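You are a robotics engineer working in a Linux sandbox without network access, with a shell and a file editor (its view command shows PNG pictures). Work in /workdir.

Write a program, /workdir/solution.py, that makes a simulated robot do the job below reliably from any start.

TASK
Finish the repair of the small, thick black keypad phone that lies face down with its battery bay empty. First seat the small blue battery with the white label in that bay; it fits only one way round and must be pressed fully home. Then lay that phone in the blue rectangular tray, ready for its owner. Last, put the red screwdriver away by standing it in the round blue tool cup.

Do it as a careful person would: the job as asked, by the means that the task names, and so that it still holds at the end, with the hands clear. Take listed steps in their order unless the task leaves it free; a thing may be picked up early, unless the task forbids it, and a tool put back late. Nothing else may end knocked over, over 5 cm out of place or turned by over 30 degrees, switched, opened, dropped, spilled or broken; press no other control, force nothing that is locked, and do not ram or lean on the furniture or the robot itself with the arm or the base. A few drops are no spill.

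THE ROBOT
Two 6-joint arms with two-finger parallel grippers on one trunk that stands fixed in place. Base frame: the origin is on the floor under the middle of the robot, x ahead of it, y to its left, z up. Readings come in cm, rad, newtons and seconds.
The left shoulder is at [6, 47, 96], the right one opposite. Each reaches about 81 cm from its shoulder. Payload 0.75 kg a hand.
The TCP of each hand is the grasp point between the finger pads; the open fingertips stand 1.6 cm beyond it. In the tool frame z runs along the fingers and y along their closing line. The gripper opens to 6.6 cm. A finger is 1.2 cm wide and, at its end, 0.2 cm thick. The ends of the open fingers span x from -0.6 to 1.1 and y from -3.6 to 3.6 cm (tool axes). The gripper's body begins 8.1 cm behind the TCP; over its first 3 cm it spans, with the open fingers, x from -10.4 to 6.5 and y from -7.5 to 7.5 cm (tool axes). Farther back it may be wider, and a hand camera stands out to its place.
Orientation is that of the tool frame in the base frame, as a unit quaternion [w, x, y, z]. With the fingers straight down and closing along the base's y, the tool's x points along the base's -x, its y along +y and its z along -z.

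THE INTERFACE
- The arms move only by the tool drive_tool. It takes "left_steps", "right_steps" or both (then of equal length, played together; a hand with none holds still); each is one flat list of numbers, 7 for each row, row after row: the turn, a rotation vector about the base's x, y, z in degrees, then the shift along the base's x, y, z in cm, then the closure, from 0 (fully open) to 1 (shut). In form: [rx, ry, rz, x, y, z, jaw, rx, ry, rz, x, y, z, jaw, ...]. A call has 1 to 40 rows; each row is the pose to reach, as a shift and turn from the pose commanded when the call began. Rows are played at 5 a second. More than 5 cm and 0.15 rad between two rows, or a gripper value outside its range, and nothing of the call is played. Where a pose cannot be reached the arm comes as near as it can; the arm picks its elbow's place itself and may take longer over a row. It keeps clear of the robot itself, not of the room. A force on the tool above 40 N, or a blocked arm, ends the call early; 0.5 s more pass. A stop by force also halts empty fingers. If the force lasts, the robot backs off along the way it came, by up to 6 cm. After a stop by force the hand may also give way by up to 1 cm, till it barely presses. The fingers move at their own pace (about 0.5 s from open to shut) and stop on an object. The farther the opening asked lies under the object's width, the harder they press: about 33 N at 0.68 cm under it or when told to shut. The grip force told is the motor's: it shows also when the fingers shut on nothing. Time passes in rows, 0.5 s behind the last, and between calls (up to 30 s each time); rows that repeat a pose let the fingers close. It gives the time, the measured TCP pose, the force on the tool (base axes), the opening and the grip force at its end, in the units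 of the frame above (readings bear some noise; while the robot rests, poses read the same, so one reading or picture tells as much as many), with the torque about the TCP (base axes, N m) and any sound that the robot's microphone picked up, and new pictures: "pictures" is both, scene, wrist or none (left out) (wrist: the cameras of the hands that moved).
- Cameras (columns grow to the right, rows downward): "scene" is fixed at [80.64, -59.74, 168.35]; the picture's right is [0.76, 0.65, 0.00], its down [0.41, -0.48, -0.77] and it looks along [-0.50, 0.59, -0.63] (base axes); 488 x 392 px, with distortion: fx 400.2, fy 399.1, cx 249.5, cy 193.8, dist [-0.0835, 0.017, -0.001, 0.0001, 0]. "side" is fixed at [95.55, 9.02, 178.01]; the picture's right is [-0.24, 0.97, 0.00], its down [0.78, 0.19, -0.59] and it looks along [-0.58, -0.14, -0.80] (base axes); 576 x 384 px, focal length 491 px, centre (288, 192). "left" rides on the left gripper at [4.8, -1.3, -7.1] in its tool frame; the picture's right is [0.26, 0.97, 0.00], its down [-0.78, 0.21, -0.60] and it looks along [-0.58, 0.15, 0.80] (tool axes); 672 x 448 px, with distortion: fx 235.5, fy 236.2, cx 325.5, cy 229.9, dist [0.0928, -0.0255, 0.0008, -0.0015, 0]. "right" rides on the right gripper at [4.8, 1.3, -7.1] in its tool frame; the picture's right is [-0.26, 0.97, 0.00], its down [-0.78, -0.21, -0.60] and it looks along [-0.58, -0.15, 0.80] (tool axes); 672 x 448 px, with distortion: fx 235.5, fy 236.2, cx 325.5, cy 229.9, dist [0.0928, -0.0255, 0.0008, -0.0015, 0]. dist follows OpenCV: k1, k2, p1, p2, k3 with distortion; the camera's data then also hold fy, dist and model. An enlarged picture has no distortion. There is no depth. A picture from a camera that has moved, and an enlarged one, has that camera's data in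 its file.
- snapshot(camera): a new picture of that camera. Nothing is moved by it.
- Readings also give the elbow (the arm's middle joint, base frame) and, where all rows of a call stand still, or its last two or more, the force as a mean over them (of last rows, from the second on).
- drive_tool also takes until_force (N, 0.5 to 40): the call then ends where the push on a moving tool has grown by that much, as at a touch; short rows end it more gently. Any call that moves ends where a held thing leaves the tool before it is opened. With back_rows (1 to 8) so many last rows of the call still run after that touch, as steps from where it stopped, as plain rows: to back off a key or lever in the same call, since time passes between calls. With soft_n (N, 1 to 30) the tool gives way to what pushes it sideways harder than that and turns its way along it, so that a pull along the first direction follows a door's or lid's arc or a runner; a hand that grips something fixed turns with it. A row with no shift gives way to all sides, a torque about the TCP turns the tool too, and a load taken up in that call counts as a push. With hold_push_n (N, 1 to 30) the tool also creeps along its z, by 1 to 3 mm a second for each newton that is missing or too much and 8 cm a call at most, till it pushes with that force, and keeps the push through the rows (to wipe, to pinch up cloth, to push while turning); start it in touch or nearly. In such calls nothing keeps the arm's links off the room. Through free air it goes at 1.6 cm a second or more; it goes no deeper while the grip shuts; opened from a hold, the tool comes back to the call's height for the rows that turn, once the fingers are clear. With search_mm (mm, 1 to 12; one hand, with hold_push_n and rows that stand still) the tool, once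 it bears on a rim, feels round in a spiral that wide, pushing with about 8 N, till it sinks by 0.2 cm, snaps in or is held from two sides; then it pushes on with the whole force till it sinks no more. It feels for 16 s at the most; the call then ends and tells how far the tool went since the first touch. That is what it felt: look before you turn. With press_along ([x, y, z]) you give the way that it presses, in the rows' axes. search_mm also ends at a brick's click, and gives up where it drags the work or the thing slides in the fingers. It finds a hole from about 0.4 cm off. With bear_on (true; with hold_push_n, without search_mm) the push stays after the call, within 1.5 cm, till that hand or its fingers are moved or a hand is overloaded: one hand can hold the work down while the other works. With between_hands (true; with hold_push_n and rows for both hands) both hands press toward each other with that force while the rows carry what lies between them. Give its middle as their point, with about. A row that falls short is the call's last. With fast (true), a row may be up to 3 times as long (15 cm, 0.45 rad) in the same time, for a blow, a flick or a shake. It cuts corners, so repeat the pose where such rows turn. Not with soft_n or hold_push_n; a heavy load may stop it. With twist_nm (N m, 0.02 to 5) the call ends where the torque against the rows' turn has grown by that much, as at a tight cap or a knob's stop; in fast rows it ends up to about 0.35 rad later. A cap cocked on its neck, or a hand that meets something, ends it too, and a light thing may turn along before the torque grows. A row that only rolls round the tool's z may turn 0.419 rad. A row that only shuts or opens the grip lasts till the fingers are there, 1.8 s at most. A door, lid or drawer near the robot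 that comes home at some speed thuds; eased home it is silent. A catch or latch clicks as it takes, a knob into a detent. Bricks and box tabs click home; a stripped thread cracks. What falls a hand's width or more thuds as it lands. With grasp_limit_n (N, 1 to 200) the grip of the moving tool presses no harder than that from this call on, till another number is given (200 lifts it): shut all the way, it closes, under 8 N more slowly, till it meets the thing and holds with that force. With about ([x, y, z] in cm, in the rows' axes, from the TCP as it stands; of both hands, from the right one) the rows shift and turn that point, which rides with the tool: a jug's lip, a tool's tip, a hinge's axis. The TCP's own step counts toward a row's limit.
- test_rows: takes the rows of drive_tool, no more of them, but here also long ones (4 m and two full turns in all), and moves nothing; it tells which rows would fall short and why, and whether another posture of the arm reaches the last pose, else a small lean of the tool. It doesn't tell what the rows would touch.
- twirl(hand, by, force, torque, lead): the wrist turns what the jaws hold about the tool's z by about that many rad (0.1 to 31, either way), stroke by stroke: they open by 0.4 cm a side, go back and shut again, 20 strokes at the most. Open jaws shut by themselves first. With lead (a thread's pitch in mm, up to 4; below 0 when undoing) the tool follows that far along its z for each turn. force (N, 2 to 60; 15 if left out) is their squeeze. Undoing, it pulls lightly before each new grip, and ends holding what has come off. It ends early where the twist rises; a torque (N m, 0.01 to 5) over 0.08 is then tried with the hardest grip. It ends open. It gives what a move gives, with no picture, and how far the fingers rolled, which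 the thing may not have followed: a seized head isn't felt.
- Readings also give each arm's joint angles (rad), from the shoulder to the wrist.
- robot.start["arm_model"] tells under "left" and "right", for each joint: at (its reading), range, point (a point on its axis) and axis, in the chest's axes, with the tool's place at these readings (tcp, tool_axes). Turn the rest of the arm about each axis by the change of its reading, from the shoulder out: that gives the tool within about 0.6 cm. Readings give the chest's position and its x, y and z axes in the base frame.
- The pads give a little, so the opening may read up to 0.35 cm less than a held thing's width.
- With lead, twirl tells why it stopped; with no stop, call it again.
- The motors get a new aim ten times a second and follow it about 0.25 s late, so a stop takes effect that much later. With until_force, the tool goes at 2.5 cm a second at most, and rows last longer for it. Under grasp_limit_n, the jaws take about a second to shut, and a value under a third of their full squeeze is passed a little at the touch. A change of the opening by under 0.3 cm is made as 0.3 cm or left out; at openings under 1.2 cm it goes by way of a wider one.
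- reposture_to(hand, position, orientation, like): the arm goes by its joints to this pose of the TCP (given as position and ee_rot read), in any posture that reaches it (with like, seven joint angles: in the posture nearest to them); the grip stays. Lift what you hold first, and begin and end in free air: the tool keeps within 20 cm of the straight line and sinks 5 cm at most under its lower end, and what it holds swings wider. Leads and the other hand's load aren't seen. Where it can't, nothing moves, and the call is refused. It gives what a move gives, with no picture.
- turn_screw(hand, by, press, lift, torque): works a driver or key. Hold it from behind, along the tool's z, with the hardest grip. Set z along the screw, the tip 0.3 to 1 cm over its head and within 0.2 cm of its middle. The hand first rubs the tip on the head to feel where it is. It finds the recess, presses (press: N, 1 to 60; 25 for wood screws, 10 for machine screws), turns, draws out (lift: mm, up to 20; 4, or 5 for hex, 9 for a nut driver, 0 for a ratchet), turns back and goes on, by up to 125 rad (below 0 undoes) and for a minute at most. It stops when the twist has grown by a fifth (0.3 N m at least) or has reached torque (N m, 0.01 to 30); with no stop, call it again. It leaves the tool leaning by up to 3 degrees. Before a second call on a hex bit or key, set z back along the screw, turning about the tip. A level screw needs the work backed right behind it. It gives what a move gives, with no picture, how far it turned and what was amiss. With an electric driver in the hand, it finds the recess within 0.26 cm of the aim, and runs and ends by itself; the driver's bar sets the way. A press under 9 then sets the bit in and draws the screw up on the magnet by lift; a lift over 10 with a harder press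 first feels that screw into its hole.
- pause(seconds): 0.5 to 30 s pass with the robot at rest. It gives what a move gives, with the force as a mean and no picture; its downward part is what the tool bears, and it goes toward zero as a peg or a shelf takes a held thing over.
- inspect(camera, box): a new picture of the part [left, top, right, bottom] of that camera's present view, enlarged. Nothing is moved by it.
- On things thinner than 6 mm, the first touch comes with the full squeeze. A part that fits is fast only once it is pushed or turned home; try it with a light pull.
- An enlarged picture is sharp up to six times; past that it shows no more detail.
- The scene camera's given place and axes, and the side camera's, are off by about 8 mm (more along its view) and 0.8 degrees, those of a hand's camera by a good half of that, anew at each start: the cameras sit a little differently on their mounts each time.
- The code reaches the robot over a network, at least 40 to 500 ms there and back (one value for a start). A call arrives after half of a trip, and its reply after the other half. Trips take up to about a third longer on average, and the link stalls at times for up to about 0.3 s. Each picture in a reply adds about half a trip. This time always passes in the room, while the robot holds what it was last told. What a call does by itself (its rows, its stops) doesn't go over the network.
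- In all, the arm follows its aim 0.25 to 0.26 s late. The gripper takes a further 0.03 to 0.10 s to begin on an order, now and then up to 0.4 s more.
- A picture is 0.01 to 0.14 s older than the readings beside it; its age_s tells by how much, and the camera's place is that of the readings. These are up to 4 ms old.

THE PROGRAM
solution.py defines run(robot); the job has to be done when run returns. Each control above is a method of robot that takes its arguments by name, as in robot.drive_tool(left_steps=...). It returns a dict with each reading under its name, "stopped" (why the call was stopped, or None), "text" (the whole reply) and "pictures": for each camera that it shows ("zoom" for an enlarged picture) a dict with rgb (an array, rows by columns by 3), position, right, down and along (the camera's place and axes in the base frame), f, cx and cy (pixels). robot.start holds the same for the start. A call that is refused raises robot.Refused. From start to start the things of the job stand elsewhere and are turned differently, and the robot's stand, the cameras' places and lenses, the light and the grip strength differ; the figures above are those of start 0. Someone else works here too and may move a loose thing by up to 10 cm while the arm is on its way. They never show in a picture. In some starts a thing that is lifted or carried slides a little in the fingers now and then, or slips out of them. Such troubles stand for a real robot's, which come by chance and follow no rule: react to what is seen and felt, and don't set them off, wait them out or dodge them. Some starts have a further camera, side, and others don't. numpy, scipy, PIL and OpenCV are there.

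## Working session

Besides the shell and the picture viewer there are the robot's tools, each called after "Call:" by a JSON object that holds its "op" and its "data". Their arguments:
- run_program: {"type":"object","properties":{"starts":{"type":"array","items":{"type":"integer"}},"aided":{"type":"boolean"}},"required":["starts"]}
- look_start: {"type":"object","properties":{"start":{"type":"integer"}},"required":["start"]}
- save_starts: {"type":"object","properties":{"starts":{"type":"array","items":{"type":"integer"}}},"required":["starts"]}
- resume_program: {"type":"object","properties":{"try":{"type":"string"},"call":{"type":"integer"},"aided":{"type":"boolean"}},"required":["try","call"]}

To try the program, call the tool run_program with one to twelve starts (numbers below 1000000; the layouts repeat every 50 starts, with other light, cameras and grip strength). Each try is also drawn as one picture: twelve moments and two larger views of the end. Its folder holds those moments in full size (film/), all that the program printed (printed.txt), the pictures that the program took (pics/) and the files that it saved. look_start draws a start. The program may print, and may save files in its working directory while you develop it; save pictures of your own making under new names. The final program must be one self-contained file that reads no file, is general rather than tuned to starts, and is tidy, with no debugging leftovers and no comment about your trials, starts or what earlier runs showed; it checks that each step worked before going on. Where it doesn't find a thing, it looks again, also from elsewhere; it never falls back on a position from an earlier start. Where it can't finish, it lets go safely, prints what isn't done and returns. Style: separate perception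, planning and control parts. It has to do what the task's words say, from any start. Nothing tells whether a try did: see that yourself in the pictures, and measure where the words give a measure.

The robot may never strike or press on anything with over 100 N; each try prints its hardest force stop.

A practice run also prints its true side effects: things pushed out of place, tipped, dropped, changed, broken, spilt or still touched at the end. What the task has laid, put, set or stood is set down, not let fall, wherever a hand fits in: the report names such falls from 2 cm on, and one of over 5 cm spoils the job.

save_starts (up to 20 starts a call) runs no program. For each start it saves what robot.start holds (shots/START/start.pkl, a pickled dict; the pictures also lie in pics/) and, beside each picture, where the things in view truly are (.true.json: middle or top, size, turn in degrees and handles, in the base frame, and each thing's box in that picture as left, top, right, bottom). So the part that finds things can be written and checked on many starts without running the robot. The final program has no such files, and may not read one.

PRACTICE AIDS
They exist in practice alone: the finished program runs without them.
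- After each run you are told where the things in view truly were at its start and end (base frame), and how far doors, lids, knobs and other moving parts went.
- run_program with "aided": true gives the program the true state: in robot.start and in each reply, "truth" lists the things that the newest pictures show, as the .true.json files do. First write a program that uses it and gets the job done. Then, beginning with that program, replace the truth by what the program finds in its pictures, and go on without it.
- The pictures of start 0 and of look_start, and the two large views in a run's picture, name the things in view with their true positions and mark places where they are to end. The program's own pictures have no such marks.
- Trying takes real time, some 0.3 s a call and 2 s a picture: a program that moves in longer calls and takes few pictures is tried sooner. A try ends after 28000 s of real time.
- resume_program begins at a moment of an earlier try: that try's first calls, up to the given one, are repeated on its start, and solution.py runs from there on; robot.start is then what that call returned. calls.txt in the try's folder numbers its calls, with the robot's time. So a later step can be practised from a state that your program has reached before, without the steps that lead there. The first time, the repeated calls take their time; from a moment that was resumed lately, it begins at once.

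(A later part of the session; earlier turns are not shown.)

```bash
cd /workdir; ls; ls dev src; wc -l src/*; cat dev/build.sh
```

```text
__pycache__
dev
pics
runs
shots
solution.py
src
start0
dev:
bak
base0.py
bat_cal.pkl
build.sh
cal_bat.py
cal_cup.py
cal_fing.py
cal_ph.py
cal_phone.py
cal_phone2.py
calib.py
coarse.pkl
common.py
e1.py
e2.py
edit.py
exp1.py
kin.py
layouts.py
lg.sh
lib.py
m.png
m1.png
mont.py
motion0.py
phone_cal.pkl
phone_cal2.pkl
plot.py
rep.py
sv.py
t1.py
t2.py
t3.py
t4.py
t5.py
t6.py
t_coarse.py
t_lean.py
t_plan.py
t_sag.py
t_views.py
t_vp.py
tail.py
tail0.py
vis.py

src:
p1_geometry.py
p2_perception.py
p3_planning.py
p4_control.py
p5_job.py
   95 src/p1_geometry.py
  635 src/p2_perception.py
  462 src/p3_planning.py
  343 src/p4_control.py
  465 src/p5_job.py
 2000 total
#!/bin/sh
# usage: build.sh [extra dev files]
cd /workdir; cat src/p*.py "$@" > solution.py; python -m py_compile solution.py
```

```bash
cd /workdir; cat src/p5_job.py
```

```text
# ---------------------------------------------------------------- control: handling things

class Worker:
    """Finds, picks up and sets down things with the two arms."""

    def __init__(self, robot):
        self.arms = [Arm(robot, side) for side in ("left", "right")]
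        self.lookout = Lookout(robot, self.arms)
        self.things = self.lookout.things
        self.ground = self.errors_at_grip = None
        self.astray = {}

    def holder(self, shape):
        return next((arm for arm in self.arms if arm.hand.load is shape), None)

    def park(self, arm):
        """Take an empty hand up and aside, out of the cameras' and the other arm's way."""
        target = shift(25, 0.87 * arm.kinematics.shoulder[1], COUNTER_Z + 23) @ turn("y", np.pi)
        if not arm.hand.load and gap(arm.pose, target)[0] > 4:
            arm.travel(target, self.things)

    def engage(self, arm):
        """Make an empty hand ready for work."""
        for other in self.arms:
            if other is not arm:
                self.park(other)
        arm.set_opening(FULL_OPENING)

    def survey(self, shapes):
        """Calibrate the hands' cameras, find the things, and note the free ground that they mark out."""
        for arm in self.arms:
            self.park(arm)
            for sideways in (0, 6, -6):
                arm.settle(shift(y=sideways) @ arm.pose, 2.0)
                if arm.calibrate():
                    break
        self.find([shape for shape in shapes if shape not in self.things])
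        self.ground = Ground(self.things)

    def clear_hands(self):
        for arm in self.arms:
            if arm.hand.load:
                self.put_down(arm)
            self.park(arm)

    def start_afresh(self, shapes):
        """Empty and park the hands, and give up what is believed about the places of these things."""
        self.clear_hands()
        self.astray.update(dict.fromkeys(shapes))

    def find(self, shapes):
        """Find things anywhere: with the fixed cameras, again with the hands aside, then with the hands' cameras."""
        missing = self.lookout.find(shapes)
        if missing:
            self.clear_hands()
            missing = self.lookout.find(missing)
        for arm, (x, y) in itertools.product(self.arms, ((32, 0.6), (32, 0.2), (42, 0.3), (44, 0.65))):
            if missing:
                self.engage(arm)
                arm.travel(shift(x, y * arm.kinematics.shoulder[1], COUNTER_Z + 20) @ turn("y", np.pi - 0.2), self.things)
                missing = [shape for shape in missing if not self.lookout.look_around(arm, shape, self.lookout.area)]
        if missing:
            raise Lost("cannot find the " + " and the ".join(shape.name for shape in missing))

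    def find_astray(self):
        """Find what has gone astray, first with the hand that lost it. What isn't flat and by itself gets a close look."""
        astray = dict(self.astray)
        self.find([shape for shape, arm in astray.items()
                   if not (arm and self.lookout.look_around(arm, shape, around(self.things[shape], 13)))])
        self.astray.clear()
        for shape in astray:
            if shape.may_lean and (not lies_flat(shape, self.things[shape]) or neighbours_of(shape, self.things)):
                self.visit(shape)

    def visit(self, shape):
        """Look at a thing from above with whichever hand gets there best; gives that arm."""
        pose = self.things[shape]
        top = shift(*pose[:2, 3], apply(pose, shape.corners)[:, 2].max() + 1.0) @ turn("z", yaw_of(pose))
        arm, tool = self.reach(top, np.radians(np.arange(0, 360, 30)), without(self.things, shape))
        self.examine(arm, shape, inverse(pose) @ tool, 1.0, 1.5)
        return arm

    def reach(self, pose, yaws, things):
        """An arm, made ready, and its tool pose for bringing the fingertips to a pose."""
        plan = plan_touch(self.arms, pose, yaws, things)
        if plan is None:
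            raise Setback("no hand gets there")
        self.engage(plan[0])
        return plan

    def examine(self, arm, shape, work, doubt, lowest):
        """Look at a thing from near a tool pose given in its frame; if need be from farther off."""
        for farther in (0, 1, 2):
            shown = {self.lookout.look_of(thing): self.things[thing] for thing in self.stack(shape)}
            pose = viewpoint(arm, shown, self.things[shape] @ work, self.things, self.ground, doubt + farther, lowest + 2 * farther)
            if pose is not None:
                arm.travel(pose, self.things)
                if self.sight(arm, shape, min(2 * doubt + farther, 2.0)):
                    return
        self.start_afresh(self.stack(shape))
        raise Setback(f"the {shape.name} cannot be seen from near")

    def stack(self, shape):
        return [*supports_of(shape, self.things[shape], self.things), shape]

    def sight(self, arm, shape, doubt):
        """Sight what a thing lies on, the thing and its neighbours; tells whether the first two were seen."""
        stack = self.stack(shape)
        for thing in stack:
            before = self.things[thing]
            if not self.lookout.look(arm, thing, doubt):
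                self.watch(thing)
                if not self.lookout.look_around(arm, thing, around(before, 13)):
                    return False
            if has_moved(thing, self.things[thing], before):
                raise Setback(f"the {thing.name} has moved")
        for thing in neighbours_of(shape, self.things):
            if thing not in stack and doubt > 0.5:
                self.lookout.glance(arm, thing, doubt)
        return True

    def follow(self, arm, shape):
        """Sight a thing anew during close work."""
        if not self.sight(arm, shape, 0.3):
            raise Setback(f"the {shape.name} is lost from sight")

    def check_grip(self, arm):
        """Measure how the load lies in the hand. One that isn't recognised there, or has slid too far, is put down."""
        load = arm.hand.load
        seen = self.lookout.measure_grip(arm)
        if not seen:
            self.rise(arm, 1.0)
            seen = self.lookout.measure_grip(arm)
        if not seen or apply(inverse(arm.hand.grip), FINGERTIP)[2] > HANDLING[load].shallowest:
            self.put_down(arm)
            self.astray[load] = arm
            raise Setback(f"the {load.name} has shifted in the fingers")

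    def rise(self, arm, height):
        arm.slide(shift(z=height) @ arm.pose)

    def watch(self, *shapes):
        for shape in shapes:
            if self.lookout.was_moved(shape):
                raise Setback(f"the {shape.name} has moved")

    def plan(self, shape, destination, arms=None, former=None):
        plan = plan_transfer(arms or self.arms, shape, destination, self.things, former)
        if plan is None:
            raise Setback(f"no grip brings the {shape.name} there")
        return plan

    def pick_up(self, shape, destination):
        """Grip a thing in a way that also reaches the destination, and lift it."""
        handling, plan = HANDLING[shape], self.plan(shape, destination)
        arm, over = plan.arm, np.ptp(shape.corners[:, 2]) + 0.4
        self.engage(arm)
        self.examine(arm, shape, plan.hold, 2.0, over + 2.5)
        self.watch(CUP, TRAY)
        hold = self.plan(shape, destination, [arm], plan).hold
        arm.set_opening(max(handling.opening, 4.5))
        self.examine(arm, shape, hold, 0.4, over)
        arm.set_opening(handling.opening)
        arm.settle(self.things[shape] @ shift(z=over) @ hold, 0.25)
        arm.settle(self.things[shape] @ hold)
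        if shape is not SCREWDRIVER:
            self.follow(arm, shape)
            arm.settle(self.things[shape] @ hold, 0.13)
        arm.set_opening(0.0)
        self.lookout.touch(shape)
        if abs(arm.hand.opening - handling.width + 0.1) > 0.45:
            self.astray[shape] = arm
            raise Setback(f"the grip missed the {shape.name}")
        self.errors_at_grip = arm.lean, arm.offset
        arm.hand.load, arm.hand.grip = shape, inverse(arm.pose) @ self.lookout.take(shape)
        self.rise(arm, 2.0)
        self.check_grip(arm)

    def let_go(self, arm, spare):
        """Open the fingers by so much, and note where the load is."""
        load, pose = arm.hand.load, arm.pose @ arm.hand.grip
        arm.hand.load = None
        arm.set_opening(HANDLING[load].width + spare)
        self.lookout.put(load, pose)

    def put_on_counter(self, arm, spot):
        shape = arm.hand.load
        arm.lean, arm.offset = self.errors_at_grip
        arm.travel(shift(z=2.5) @ spot @ inverse(arm.hand.grip), self.things)
        self.lookout.measure_grip(arm)
        arm.settle(shift(z=0.8) @ spot @ inverse(arm.hand.grip), 0.4)
        arm.settle(shift(z=0.2) @ spot @ inverse(arm.hand.grip), 0.25)
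        self.let_go(arm, 1.4)
        self.lookout.put(shape, laid_flat(shape, self.things[shape]))
        self.rise(arm, 3.0)

    def put_down(self, arm):
        """Lay a hand's load on the nearest free spot."""
        spot = nearest_spot(arm, self.things, self.ground)
        if spot is None:
            raise Setback(f"no free spot for the {arm.hand.load.name}")
        self.put_on_counter(arm, spot)

    def drag(self, shape):
        """Draw a thing away from its neighbours with the shut fingers' tips on its top."""
        spot = dragging_spot(shape, self.things[shape])
        arm, tool = self.reach(spot, np.radians(np.arange(0, 360, 30)), without(self.things, shape))
        self.examine(arm, shape, inverse(self.things[shape]) @ tool, 0.8, 2.5)
        tool = shift(*(dragging_spot(shape, self.things[shape]) - spot)[:3, 3]) @ tool
        way = plan_drag(arm, tool, shape, self.things, self.ground)
        arm.set_opening(0.0)
        arm.settle(shift(z=2.5) @ tool, 0.4)
        arm.settle(shift(z=0.5) @ tool, 0.25)
        arm.press(3, way)
        self.lookout.put(shape, laid_flat(shape, shift(*way) @ self.lookout.take(shape)))
        self.astray[shape] = arm
        self.rise(arm, 5.0)
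        arm.set_opening(FULL_OPENING)
        self.find_astray()

    def free(self, shape):
        for _ in range(2):
            if not self.holder(shape) and is_stuck(shape, self.things):
                self.drag(shape)

    def move_within_reach(self, shape):
        """Bring a thing to a better spot first, if what is to be done with it is hard or impossible where it lies."""
        direct = onward_cost(self.arms, shape, self.things)
        if direct > 4.5:
            spot, cost = plan_detour(self.arms, shape, self.things, self.ground)
            if cost + 1.0 < direct:
                self.pick_up(shape, on_counter(spot))
                self.put_on_counter(self.holder(shape), spot)
            elif np.isinf(direct) and shape is not PHONE:
                self.drag(shape)

    def drop_useless_grip(self, shape):
        arm = self.holder(shape)
        if arm and plan_transfer([arm], shape, DESTINATIONS[shape], self.things) is None:
            self.put_down(arm)

    def take(self, shape):
        """The arm that holds a thing so that it reaches its destination; the thing is picked up or gripped anew if need be."""
        self.drop_useless_grip(shape)
        if not self.holder(shape):
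            self.free(shape)
            self.move_within_reach(shape)
            self.pick_up(shape, DESTINATIONS[shape])
        return self.holder(shape)

    def recover(self):
        """After a setback: note what has slipped out of a hand, and take the hands off the things."""
        for arm in self.arms:
            load = arm.hand.load
            if load and arm.hand.opening < 0.5 * HANDLING[load].width:
                self.lookout.put(load, laid_flat(load, arm.pose @ arm.hand.grip))
                arm.hand.load, self.astray[load] = None, arm
            if not arm.hand.load and arm.jaw == 1.0 and arm.hand.opening > 0.5:
                arm.set_opening(min(arm.hand.opening + 1.0, FULL_OPENING))
            for _ in range(4):
                if height_of(arm.pose, arm.hand) < 2.0 or clearance(arm.pose, Hand(FULL_OPENING), self.things) < 0.3:
                    self.rise(arm, 2.5)
            if arm in self.astray.values():
                arm.set_opening(FULL_OPENING)


# ---------------------------------------------------------------- the job

class Repair:
    """The three steps. Each starts from whatever state it finds and returns only once its result has been seen."""

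    def __init__(self, robot):
        self.worker = Worker(robot)
        self.lookout, self.things = self.worker.lookout, self.worker.things

    def survey(self):
        self.worker.survey((BATTERY, PHONE, TRAY, CUP, SCREWDRIVER))

    def seat_battery(self):
        worker = self.worker
        if worker.holder(PHONE):
            worker.put_down(worker.holder(PHONE))
        worker.find_astray()
        worker.drop_useless_grip(BATTERY)
        if worker.holder(BATTERY):
            self.lay_in_bay(worker.holder(BATTERY))
        elif not over_bay(against_seat(self.things)):
            worker.free(BATTERY)
            if BATTERY not in riders_of(PHONE, self.things):
                worker.move_within_reach(PHONE)
            self.lay_in_bay(worker.take(BATTERY))
        elif not in_bay(against_seat(self.things)):
            if is_stuck(BATTERY, self.things):
                self.slide_into_bay()
            else:
                self.lay_in_bay(worker.take(BATTERY))
        self.press_home()
        self.lookout.take(BATTERY)
        self.lookout.put(LOADED_PHONE, self.lookout.take(PHONE))

    def lay_in_bay(self, arm):
        worker = self.worker

        def above(rise):
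            """The tool's pose with the battery over its seat and the fingertips so far over the rim."""
            tool = self.things[PHONE] @ PHONE.seat @ inverse(arm.hand.grip)
            return shift(z=PHONE.rim + rise - height_of(tool, Hand(arm.hand.opening))) @ tool

        worker.examine(arm, PHONE, PHONE.seat @ inverse(arm.hand.grip), 1.0, 2.2)
        worker.plan(BATTERY, IN_BAY)
        worker.check_grip(arm)
        worker.examine(arm, PHONE, PHONE.seat @ inverse(arm.hand.grip), 0.3, 1.5)
        arm.settle(above(0.7), 0.2)
        for rise in (0.5, 0.12, 0.12, 0.12):
            arm.settle(above(rise))
            worker.check_grip(arm)
            worker.follow(arm, PHONE)
            distance, angle = gap(arm.pose, above(0.12))
            if distance + 3 * angle < 0.13:
                break
        if apart(arm.pose, above(0.12)) > 0.2:
            raise Setback("the battery cannot be brought over the bay")
        worker.let_go(arm, 1.2)
        self.lookout.put(BATTERY, self.things[PHONE] @ PHONE.seat)
        worker.rise(arm, 2.0)

    def slide_into_bay(self):
        """Cage a battery that hangs on the bay's side between the fingertips, and slide it to the middle."""
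        worker = self.worker
        x, y = against_seat(self.things)[:2, 3]
        middle = self.things[PHONE] @ PHONE.seat @ shift(0, y, PHONE.rim + 0.12 - PHONE.seat[2, 3])
        arm, tool = worker.reach(middle, (np.pi / 2, -np.pi / 2), without(self.things, PHONE, BATTERY))
        hold = inverse(self.things[PHONE]) @ tool
        worker.examine(arm, BATTERY, inverse(self.things[BATTERY]) @ tool, 0.5, 1.5)
        for rise in (1.2, 0):
            arm.settle(self.things[PHONE] @ shift(x, 0, rise) @ hold, 0.15)
        arm.set_opening(HANDLING[BATTERY].width + 0.2)
        arm.settle(self.things[PHONE] @ hold)
        arm.set_opening(HANDLING[BATTERY].opening)
        self.lookout.put(BATTERY, self.things[PHONE] @ PHONE.seat @ shift(y=y))
        worker.rise(arm, 2.0)

    def press_home(self):
        """Press the battery's middle with the fingertips, harder each time, until it is seen to be home."""
        worker = self.worker
        top = self.things[PHONE] @ PHONE.seat @ shift(z=BATTERY.top + 0.1)
        arm, tool = worker.reach(top, np.radians(np.arange(0, 360, 30)), without(self.things, PHONE, BATTERY))
        hold = inverse(self.things[PHONE]) @ tool

        def measure():
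            arm.set_opening(FULL_OPENING)
            worker.examine(arm, BATTERY, inverse(self.things[BATTERY]) @ self.things[PHONE] @ hold, 0.6, 2.0)
            if not in_bay(against_seat(self.things)):
                raise Setback("the battery lies askew")
            return against_seat(self.things)

        before = measure()
        self.lookout.touch(PHONE)
        for force in (8, 16, 24, 30):
            arm.set_opening(1.0)
            arm.settle(shift(z=0.4) @ self.things[PHONE] @ hold, 0.2)
            arm.press(force)
            worker.rise(arm, 2.0)
            if is_home(measure(), before, any(arm.snap_heard for arm in worker.arms)):
                return
        raise Setback("the battery does not go home")

    def lay_phone(self):
        worker = self.worker
        worker.find_astray()
        if worker.holder(LOADED_PHONE) or not in_tray(self.things):
            self.lower_into_tray(worker.take(LOADED_PHONE))
        worker.visit(LOADED_PHONE)
        if not in_tray(self.things):
            raise Setback("the phone does not lie in the tray")

    def lower_into_tray(self, arm):
        worker = self.worker
        for doubt, lowest in ((0.8, IN_TRAY.rise + 0.3), (0.3, IN_TRAY.rise)):
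            goal = worker.plan(LOADED_PHONE, IN_TRAY).goal
            worker.examine(arm, TRAY, goal @ inverse(arm.hand.grip), doubt, lowest)
            worker.check_grip(arm)
        tool = self.things[TRAY] @ goal @ inverse(arm.hand.grip)
        arm.settle(shift(z=IN_TRAY.rise - 0.3) @ tool, 0.2)
        arm.settle(shift(z=2.0) @ tool, 0.3)
        arm.settle(shift(z=0.1) @ tool, 0.2)
        worker.let_go(arm, 0.5)
        worker.rise(arm, IN_TRAY.rise + 0.5)

    def stand_screwdriver(self):
        worker = self.worker
        beside_cup = SCREWDRIVER in worker.astray and apart(self.things[SCREWDRIVER], self.things[CUP]) < 9
        if not (beside_cup and self.seen_in_cup()):
            worker.find_astray()
            self.lower_into_cup(worker.take(SCREWDRIVER))
            if not self.seen_in_cup():
                raise Setback("the screwdriver is not in the cup")

    def lower_into_cup(self, arm):
        worker = self.worker
        for doubt in (2.5, 1.0):
            goal = worker.plan(SCREWDRIVER, IN_CUP).goal
            worker.examine(arm, CUP, goal @ inverse(arm.hand.grip), doubt, 2.0)
            worker.check_grip(arm)
        goal = worker.plan(SCREWDRIVER, IN_CUP).goal

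        def above(rise):
            return shift(z=rise) @ self.things[CUP] @ goal @ inverse(arm.hand.grip)

        arm.travel(above(IN_CUP.rise), self.things)
        worker.watch(CUP)
        self.lookout.measure_grip(arm)
        arm.settle(above(IN_CUP.rise), 0.7)
        arm.slide(above(2.5), 2.5)
        self.lookout.look(arm, CUP, 0.5)
        arm.settle(above(0.0), 0.35)
        worker.let_go(arm, 3.0)
        worker.astray[SCREWDRIVER] = arm
        arm.slide(shift(z=1.5) @ arm.pose @ shift(z=-8))

    def seen_in_cup(self):
        self.worker.clear_hands()
        camera, cup = self.lookout.watch(CUP)
        return bool(camera) and red_in_cup(camera.view(apply(cup, CUP.corners), 1.0), cup) > 0.6


def persist(robot, worker, step, shapes, attempts):
    """Run a step, and again after each setback; gives the last setback if it never succeeds.

    When a setback repeats itself, the step's things are looked for afresh.
    """
    setbacks = []
    while len(setbacks) < attempts:
        try:
            if setbacks:
                worker.recover()
            if len(setbacks) > 1 and str(setbacks[-1]) == str(setbacks[-2]):
                worker.start_afresh(shapes)
            step()
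            return None
        except (Setback, robot.Refused) as setback:
            print("setback:", setback)
            setbacks.append(setback)
            if sum(isinstance(earlier, Lost) for earlier in setbacks) > 2:
                break
    return setbacks[-1]


def run(robot):
    repair = Repair(robot)
    steps = [("finding the things", repair.survey, ()),
             ("seating the battery", repair.seat_battery, (PHONE, BATTERY)),
             ("laying the phone in the tray", repair.lay_phone, (TRAY, LOADED_PHONE)),
             ("standing the screwdriver in the cup", repair.stand_screwdriver, (CUP, SCREWDRIVER))]
    for index, (name, step, shapes) in enumerate(steps):
        trouble = persist(robot, repair.worker, step, shapes, 14)
        if trouble:
            print("Not done:", ", ".join(name for name, _, _ in steps[index:]) + ";", trouble)
            break
    else:
        print("Done: the battery is home, the phone lies in the tray and the screwdriver stands in the cup.")
    if persist(robot, repair.worker, repair.worker.clear_hands, (), 3):
        print("Not done: taking the hands clear.")
```

```bash
cd /workdir; cat src/p1_geometry.py; cat src/p4_control.py
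```

```text
"""Seat the battery in the keypad phone, lay the phone in the tray, stand the screwdriver in the cup.

Lengths are in cm, angles in rad, poses are 4 x 4 matrices. The parts of the program:
geometry, perception (shapes fitted to pictures), planning (kinematics, clearance,
grasps), control (the arms) and the job itself.
"""
import itertools
from dataclasses import dataclass

import cv2
import numpy as np
from scipy import fft, ndimage
from scipy.spatial import ConvexHull
from scipy.spatial.transform import Rotation

COUNTER_Z = 90.0
COUNTER_FRONT = 29.0


# ---------------------------------------------------------------- geometry

def pose_of(rotation=np.eye(3), position=(0, 0, 0)):
    pose = np.eye(4)
    pose[:3, :3] = rotation
    pose[:3, 3] = position
    return pose


def shift(x=0.0, y=0.0, z=0.0):
    return pose_of(position=(x, y, z))


def turn(axis, angle):
    """The pose that turns by an angle about the axis 'x', 'y' or 'z'."""
    i, j = {"x": (1, 2), "y": (2, 0), "z": (0, 1)}[axis]
    pose = np.eye(4)
    pose[i, i] = pose[j, j] = np.cos(angle)
    pose[j, i] = np.sin(angle)
    pose[i, j] = -np.sin(angle)
    return pose


def flat_pose(x, y, yaw=0.0):
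    """The pose of a thing that lies flat on the counter."""
    return shift(x, y, COUNTER_Z) @ turn("z", yaw)


def inverse(pose):
    return pose_of(pose[:3, :3].T, -pose[:3, :3].T @ pose[:3, 3])


def apply(pose, points):
    return np.asarray(points, float) @ pose[:3, :3].T + pose[:3, 3]


def rotation_vector(pose):
    return Rotation.from_matrix(pose[:3, :3]).as_rotvec()


def rotation_by(vector):
    return Rotation.from_rotvec(vector).as_matrix()


def yaw_of(pose):
    return np.arctan2(pose[1, 0], pose[0, 0])


def tilt_of(pose):
    return np.arccos(np.clip(pose[2, 2], -1, 1))


def gap(a, b):
    """The distance and the angle between two poses."""
    return np.linalg.norm(a[:3, 3] - b[:3, 3]), np.linalg.norm(rotation_vector(inverse(a) @ b))


def apart(a, b):
    """The distance between two poses as seen from above."""
    return np.linalg.norm((a - b)[:2, 3])


def turned(a, b):
    """The angle between two poses as seen from above."""
    return (yaw_of(a) - yaw_of(b) + np.pi) % (2 * np.pi) - np.pi


def blend(a, b, share):
    rotation = a[:3, :3] @ rotation_by(share * rotation_vector(inverse(a) @ b))
    return pose_of(rotation, (1 - share) * a[:3, 3] + share * b[:3, 3])


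def unit(vectors):
    return vectors / (np.linalg.norm(vectors, axis=-1, keepdims=True) + 1e-12)




# ---------------------------------------------------------------- control: the arms

class Setback(Exception):
    """Something went wrong that a fresh attempt may put right."""


class Lost(Setback):
    """A thing was not found anywhere."""


class Arm:
    """One arm with its gripper and camera.

    The readings are off by a lean and an offset that change slowly with the posture. They are
    measured against things that lie flat, and `pose` and all targets are free of them.
    """
    play = np.array([2.5, 19, 5, 1, 2, 2]) * 1e-3
    sag = np.array([0, 26, 0, 0, 0, 0]) * 1e-3
    least_bend = 0.5

    def __init__(self, robot, side):
        self.robot, self.side = robot, side
        self.kinematics = Kinematics(robot.start, side)
        self.lean, self.offset, self.mount = np.eye(3), np.zeros(3), np.eye(4)
        self.hand, self.jaw, self.snap_heard = Hand(), 0.0, False
        self.note(robot.start)
        self.first_picture, self.first_reading = robot.start["pictures"][side], self.reading

    def note(self, reply):
        w, x, y, z = reply[self.side + "_ee_rot"]
        self.reading = pose_of(Rotation.from_quat([x, y, z, w]).as_matrix(), reply[self.side + "_position"])
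        self.hand.opening = float(reply[self.side + "_opening"])
        self.bears_on = reply[self.side + "_wrist_force"][2] > 15

    @property
    def pose(self):
        return pose_of(self.lean @ self.reading[:3, :3], self.reading[:3, 3] + self.offset)

    def as_read(self, pose):
        return pose_of(self.lean.T @ pose[:3, :3], pose[:3, 3] - self.offset)

    def strain(self, poses, slack=1.0):
        return self.kinematics.strain(poses, slack)

    def levelled(self, seen, yaw=None):
        """The turn about the tool that makes a pose level, and gives it this yaw if given; and the pose so turned."""
        rotation = rotation_by(unit(np.cross(seen[:3, 2], (0, 0, 1))) * tilt_of(seen))
        if yaw is not None:
            rotation = rotation_by((0, 0, yaw - yaw_of(rotation @ seen[:3, :3]))) @ rotation
        tool = self.pose[:3, 3]
        return rotation, pose_of(rotation @ seen[:3, :3], tool + rotation @ (seen[:3, 3] - tool))

    def drive(self, readings, **options):
        """Play a row for each of these poses, given as they would be read."""
        base, reply = self.reading, None
        for first in range(0, len(readings), 40):
            chunk = readings[first:first + 40]
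            rows = [[*np.degrees(rotation_vector(pose @ inverse(base))), *(pose - base)[:3, 3], self.jaw] for pose in chunk]
            reply = self.robot.drive_tool(**{self.side + "_steps": np.ravel(rows).tolist()}, **options)
            self.note(reply)
            self.snap_heard |= any(sound in reply["text"].partition("heard:")[2] for sound in ("snap", "click"))
            base = chunk[-1]
            if reply["stopped"]:
                break
        return reply

    def rows(self, corners, stride):
        """Poses that lead through the corners, each joint pushed through its play and let off at the end, less the arm's sag."""
        start = joints = self.kinematics.joints(self.reading)
        points = []
        for corner in corners:
            target = self.kinematics.joints(self.as_read(corner), self.least_bend)
            change = target - joints
            span = max(np.abs(change[:3]) @ (60, 60, 45) + np.abs(change[3:5]).sum() * 20, np.abs(change[5]) * 28)
            if span < 0.02:
                continue
            push = np.clip(change / 0.002, -1, 1) * self.play
            points += [point + push for point in [joints, *between(joints, target, int(span / stride) + 1), target]]
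            joints = target
        poses = [self.reading]
        for point in points + [joints]:
            pose = self.kinematics.forward(point - self.sag * (np.sin(point) - np.sin(start)))
            distance, angle = gap(poses[-1], pose)
            count = int(max(distance / 4.8, angle / 0.145)) + 1
            poses += [blend(poses[-1], pose, (step + 1) / count) for step in range(count)]
        return poses[1:]

    def move(self, *corners, stride=4.0):
        reply = self.drive(self.rows(corners, stride))
        if self.hand.load and self.hand.opening < 0.5 * HANDLING[self.hand.load].width:
            raise Setback(f"the {self.hand.load.name} slipped out of the fingers")
        if reply["stopped"]:
            raise Setback(f"the {self.side} arm was stopped: {reply['stopped']}")

    def slide(self, target, stride=1.5):
        """Move along a straight line."""
        count = int(gap(self.pose, target)[0] / 5) + 1
        self.move(*(blend(self.pose, target, (step + 1) / count) for step in range(count)), stride=stride)

    def settle(self, target, tolerance=0.1):
        """Move straight to a near target, and correct until the reading is within the tolerance or the hand bears on something."""
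        for _ in range(4):
            distance, angle = gap(self.pose, target)
            if distance + 4 * angle < tolerance or self.bears_on and target[2, 3] < self.pose[2, 3]:
                break
            self.slide(target)

    def travel(self, target, things):
        corners = route(self.kinematics, self.pose, target, self.hand, things)
        if corners is None:
            raise Setback(f"the {self.side} hand has no clear way")
        self.move(*corners, stride=3.0 if self.hand.load else 4.0)

    def set_opening(self, opening):
        self.jaw = float(np.clip(1 - opening / FULL_OPENING, 0, 1))
        self.drive([self.reading] * 2)

    def press(self, force, way=np.zeros(3)):
        """Press straight down for some seconds, then go along a level way while pressing on."""
        stroke = between(self.reading, shift(*way) @ self.reading, int(np.linalg.norm(way) / 0.4) + 1)
        self.drive([self.reading] * 14 + stroke, hold_push_n=force, press_along=[0, 0, -1])

    def eye(self):
        """The hand's camera in the tool frame, with the fingers and the load marked as hidden."""
        view = View(self.first_picture, self.mount @ inverse(self.first_reading))
        for hull in self.hand.hulls():
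            view.hide(hull)
        return view

    def calibrate(self):
        """Find how the camera sits on its mount, from the open fingers before two backgrounds."""
        first = View(self.first_picture, inverse(self.first_reading))
        sighting = find_fingers([first, View(zoom(self.robot, self.side, first, FINGERS.corners, 1.0), inverse(self.reading))])
        self.mount = inverse(sighting.pose)
        return sighting.support > 0.5

    def view(self, points=None, margin=0.0):
        """A new picture with the fingers marked as hidden, enlarged around some points if these are given."""
        if points is None:
            picture = self.robot.snapshot(camera=self.side)["pictures"][self.side]
        else:
            picture = zoom(self.robot, self.side, self.eye(), apply(inverse(self.pose), points), margin)
        view = View(picture, self.pose @ self.mount @ inverse(self.reading))
        for hull in finger_hulls(self.hand.opening):
            view.hide(apply(self.pose, hull))
        return view


def zoom(robot, camera, view, points, margin):
    """An enlarged picture of what a camera's view shows of some points and a margin around them."""
    pixels, pad = view.project(points), margin * view.scale(points)
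    low = np.clip(pixels.min(0) - pad, 0, view.size - 60)
    high = np.clip(pixels.max(0) + pad, low + 60, view.size)
    return robot.inspect(camera=camera, box=[int(value) for value in (*low, *high)])["pictures"]["zoom"]


# ---------------------------------------------------------------- control: looking

class FixedCamera:
    """A camera in the room. It remembers where it saw things that no hand has touched since.

    Its offset is measured against the first sighting of such a thing by a hand's camera.
    """

    def __init__(self, robot, name, arms):
        self.robot, self.name, self.arms = robot, name, arms
        self.seen, self.offset = {}, None

    def view(self, points=None, margin=0.0):
        """A new picture with the hands marked as hidden, enlarged around some points if these are given."""
        if points is None:
            view = View(self.robot.snapshot(camera=self.name)["pictures"][self.name])
        else:
            view = View(zoom(self.robot, self.name, View(self.robot.start["pictures"][self.name]), points, margin))
        for arm in self.arms:
            for hull in arm.hand.hulls() + HAND_PARTS:
                view.hide(apply(arm.pose, hull), 0.6)
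        return view

    def view_of(self, area):
        return self.view(box(area[:2], area[2:], (COUNTER_Z, COUNTER_Z + 4)))

    def corrected(self, pose):
        return pose if self.offset is None else shift(*self.offset) @ pose


class Lookout:
    """Keeps the poses of the things that no hand holds, as the cameras show them."""
    area = (22, 72, -44, 48)
    tiles = ((24, 64, -38, 2), (24, 64, -16, 24), (24, 64, 6, 46))

    def __init__(self, robot, arms):
        self.cameras = [FixedCamera(robot, name, arms) for name in ("side", "scene") if name in robot.start["pictures"]]
        self.things = {}

    def put(self, shape, pose):
        """Note a thing's pose. What lies on the thing goes along."""
        if shape in self.things:
            pose = like(shape, pose, self.things[shape])
            for rider in riders_of(shape, self.things):
                self.things[rider] = pose @ inverse(self.things[shape]) @ self.things[rider]
        self.things[shape] = pose

    def touch(self, shape):
        """Note that a thing may have been shifted or turned."""
        for camera in self.cameras:
            camera.seen.pop(shape, None)

    def take(self, shape):
        """Strike a thing off; gives its pose."""
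        self.touch(shape)
        return self.things.pop(shape)

    def witness(self, shape, pose):
        """The fixed camera that saw a thing at about this pose, or None."""
        return next((camera for camera in self.cameras
                     if shape in camera.seen and not has_moved(shape, pose, camera.corrected(camera.seen[shape]), 4.5)), None)

    def rests(self, shape, pose):
        """Whether a thing seen at this pose lies on the bare counter."""
        if not shape.may_lean or self.witness(shape, pose) and lies_flat(shape, self.things[shape]) and tilt_of(pose) < 0.2:
            return True
        level = abs(pose[2, 3] - COUNTER_Z - shape.rest_height) < 2.3 and tilt_of(pose) < 0.13
        return level and not supports_of(shape, pose, self.things)

    def put_as_seen(self, shape, pose):
        self.put(shape, laid_flat(shape, pose) if self.rests(shape, pose) else pose)

    def look_of(self, shape):
        return PHONE_BACK if shape is PHONE and riders_of(PHONE, self.things) else shape

    def spot(self, shape, view, area, enlarged):
        """Search a view for a thing; gives the likely pose that an enlarged picture bears out best, or None."""
        def confirmed(candidates):
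            for candidate in candidates:
                if candidate.support > 0.6 * shape.least_support:
                    close = enlarged(apply(candidate.pose, shape.corners), 2.5)
                    sighting = recognise(self.look_of(shape), close, candidate.pose, 2.0)
                    if sighting and in_plain_view(shape, close, sighting):
                        yield sighting

        for lift in (0.0, 1.4, 3.0) if shape.may_lean and shape in self.things else (0.0,):
            sighting = best_of(confirmed(search(self.look_of(shape), view, area, lift)[:2]))
            if sighting:
                return sighting.pose
        return None

    def note(self, camera, shape, pose):
        """Note a fixed camera's sighting."""
        self.touch(shape)
        self.put_as_seen(shape, camera.corrected(pose))
        camera.seen[shape] = pose

    def find(self, shapes):
        """Search the fixed cameras' pictures: where the things last were, whole, and in parts. Gives those not found."""
        missing = list(shapes)
        last = [around(self.things[shape], 14) for shape in shapes if shape in self.things]
        for area, camera in itertools.product((*last, self.area, *self.tiles), self.cameras):
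            view = missing and (camera.view() if area is self.area else camera.view_of(area))
            for shape in list(missing):
                pose = self.spot(shape, view, area, camera.view)
                if pose is not None:
                    self.note(camera, shape, pose)
                    missing.remove(shape)
        return missing

    def watch(self, shape):
        """Look for a thing with the fixed cameras around where it was; gives the camera that sees it, and its pose there."""
        area = around(self.things[shape], 13)
        for camera in sorted(self.cameras, key=lambda camera: shape not in camera.seen):
            pose = self.spot(shape, camera.view_of(area), area, camera.view)
            if pose is not None:
                return camera, pose
        return None, None

    def was_moved(self, shape):
        """Whether a fixed camera shows a thing at another place than before; that place is noted."""
        camera, pose = self.watch(shape)
        moved = camera and (has_moved(shape, pose, camera.seen[shape], 1.5) if shape in camera.seen
                            else has_moved(shape, camera.corrected(pose), self.things[shape], 4.5))
        if moved:
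            self.note(camera, shape, pose)
        return bool(moved)

    def sighting(self, arm, shape, doubt):
        """A hand camera's sighting of a thing, or None. The hand's lean makes the doubt grow with the distance."""
        guess = self.things[shape]
        doubt *= max(np.linalg.norm((arm.pose @ arm.eye().pose - guess)[:3, 3]) / 13, 1)
        return recognise(self.look_of(shape), self.covered(arm.view(apply(guess, shape.corners), doubt + 0.4), arm, shape), guess, doubt)

    def look(self, arm, shape, doubt):
        """Sight a thing with a hand's camera where it is expected; tells whether it was seen."""
        sighting = self.sighting(arm, shape, doubt)
        if sighting:
            self.accept(arm, shape, sighting.pose)
        return sighting is not None

    def glance(self, arm, shape, doubt):
        """Sight a thing on the side, as far as it shows, and learn nothing else from it."""
        sighting = self.sighting(arm, shape, doubt)
        if sighting:
            self.put_as_seen(shape, sighting.pose)

    def look_around(self, arm, shape, area):
        """Search all of a hand camera's picture for a thing; tells whether it was seen."""
        def view(*part):
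            return self.covered(arm.view(*part), arm, None)

        pose = self.spot(shape, view(), area, view)
        if pose is not None:
            self.accept(arm, shape, pose)
        return pose is not None

    def covered(self, view, arm, shape):
        """The view with what the hand's load covers marked as hidden, and what lies on the thing."""
        if arm.hand.load:
            view.hide(apply(arm.pose @ arm.hand.grip, arm.hand.load.corners))
        for rider in riders_of(shape, self.things):
            view.hide(apply(self.things[rider], rider.corners))
        return view

    def measure_grip(self, arm):
        """Measure how the load lies in the hand; tells whether it was seen."""
        load, expected = arm.hand.load, arm.pose @ arm.hand.grip
        sighting = recognise_held(load, arm.view(apply(expected, load.corners), 1.0), expected)
        if sighting:
            arm.hand.grip = inverse(arm.pose) @ sighting.pose
        return sighting is not None

    def accept(self, arm, shape, seen):
        """Note a hand camera's sighting, and learn from it the errors of the arm and of the fixed camera."""
        camera = self.witness(shape, seen)
        if self.rests(shape, seen):
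            rotation, level = arm.levelled(seen, yaw_of(like(shape, camera.seen[shape], seen)) if camera else None)
            seen = laid_flat(shape, level)
            arm.lean, arm.offset = rotation @ arm.lean, arm.offset + (seen - level)[:3, 3]
        self.put(shape, seen)
        if camera and camera.offset is None:
            camera.offset = (seen - camera.seen[shape])[:3, 3] * (1, 1, 0)
            for other in without(camera.seen, shape):
                self.things[other] = camera.corrected(self.things[other])
```

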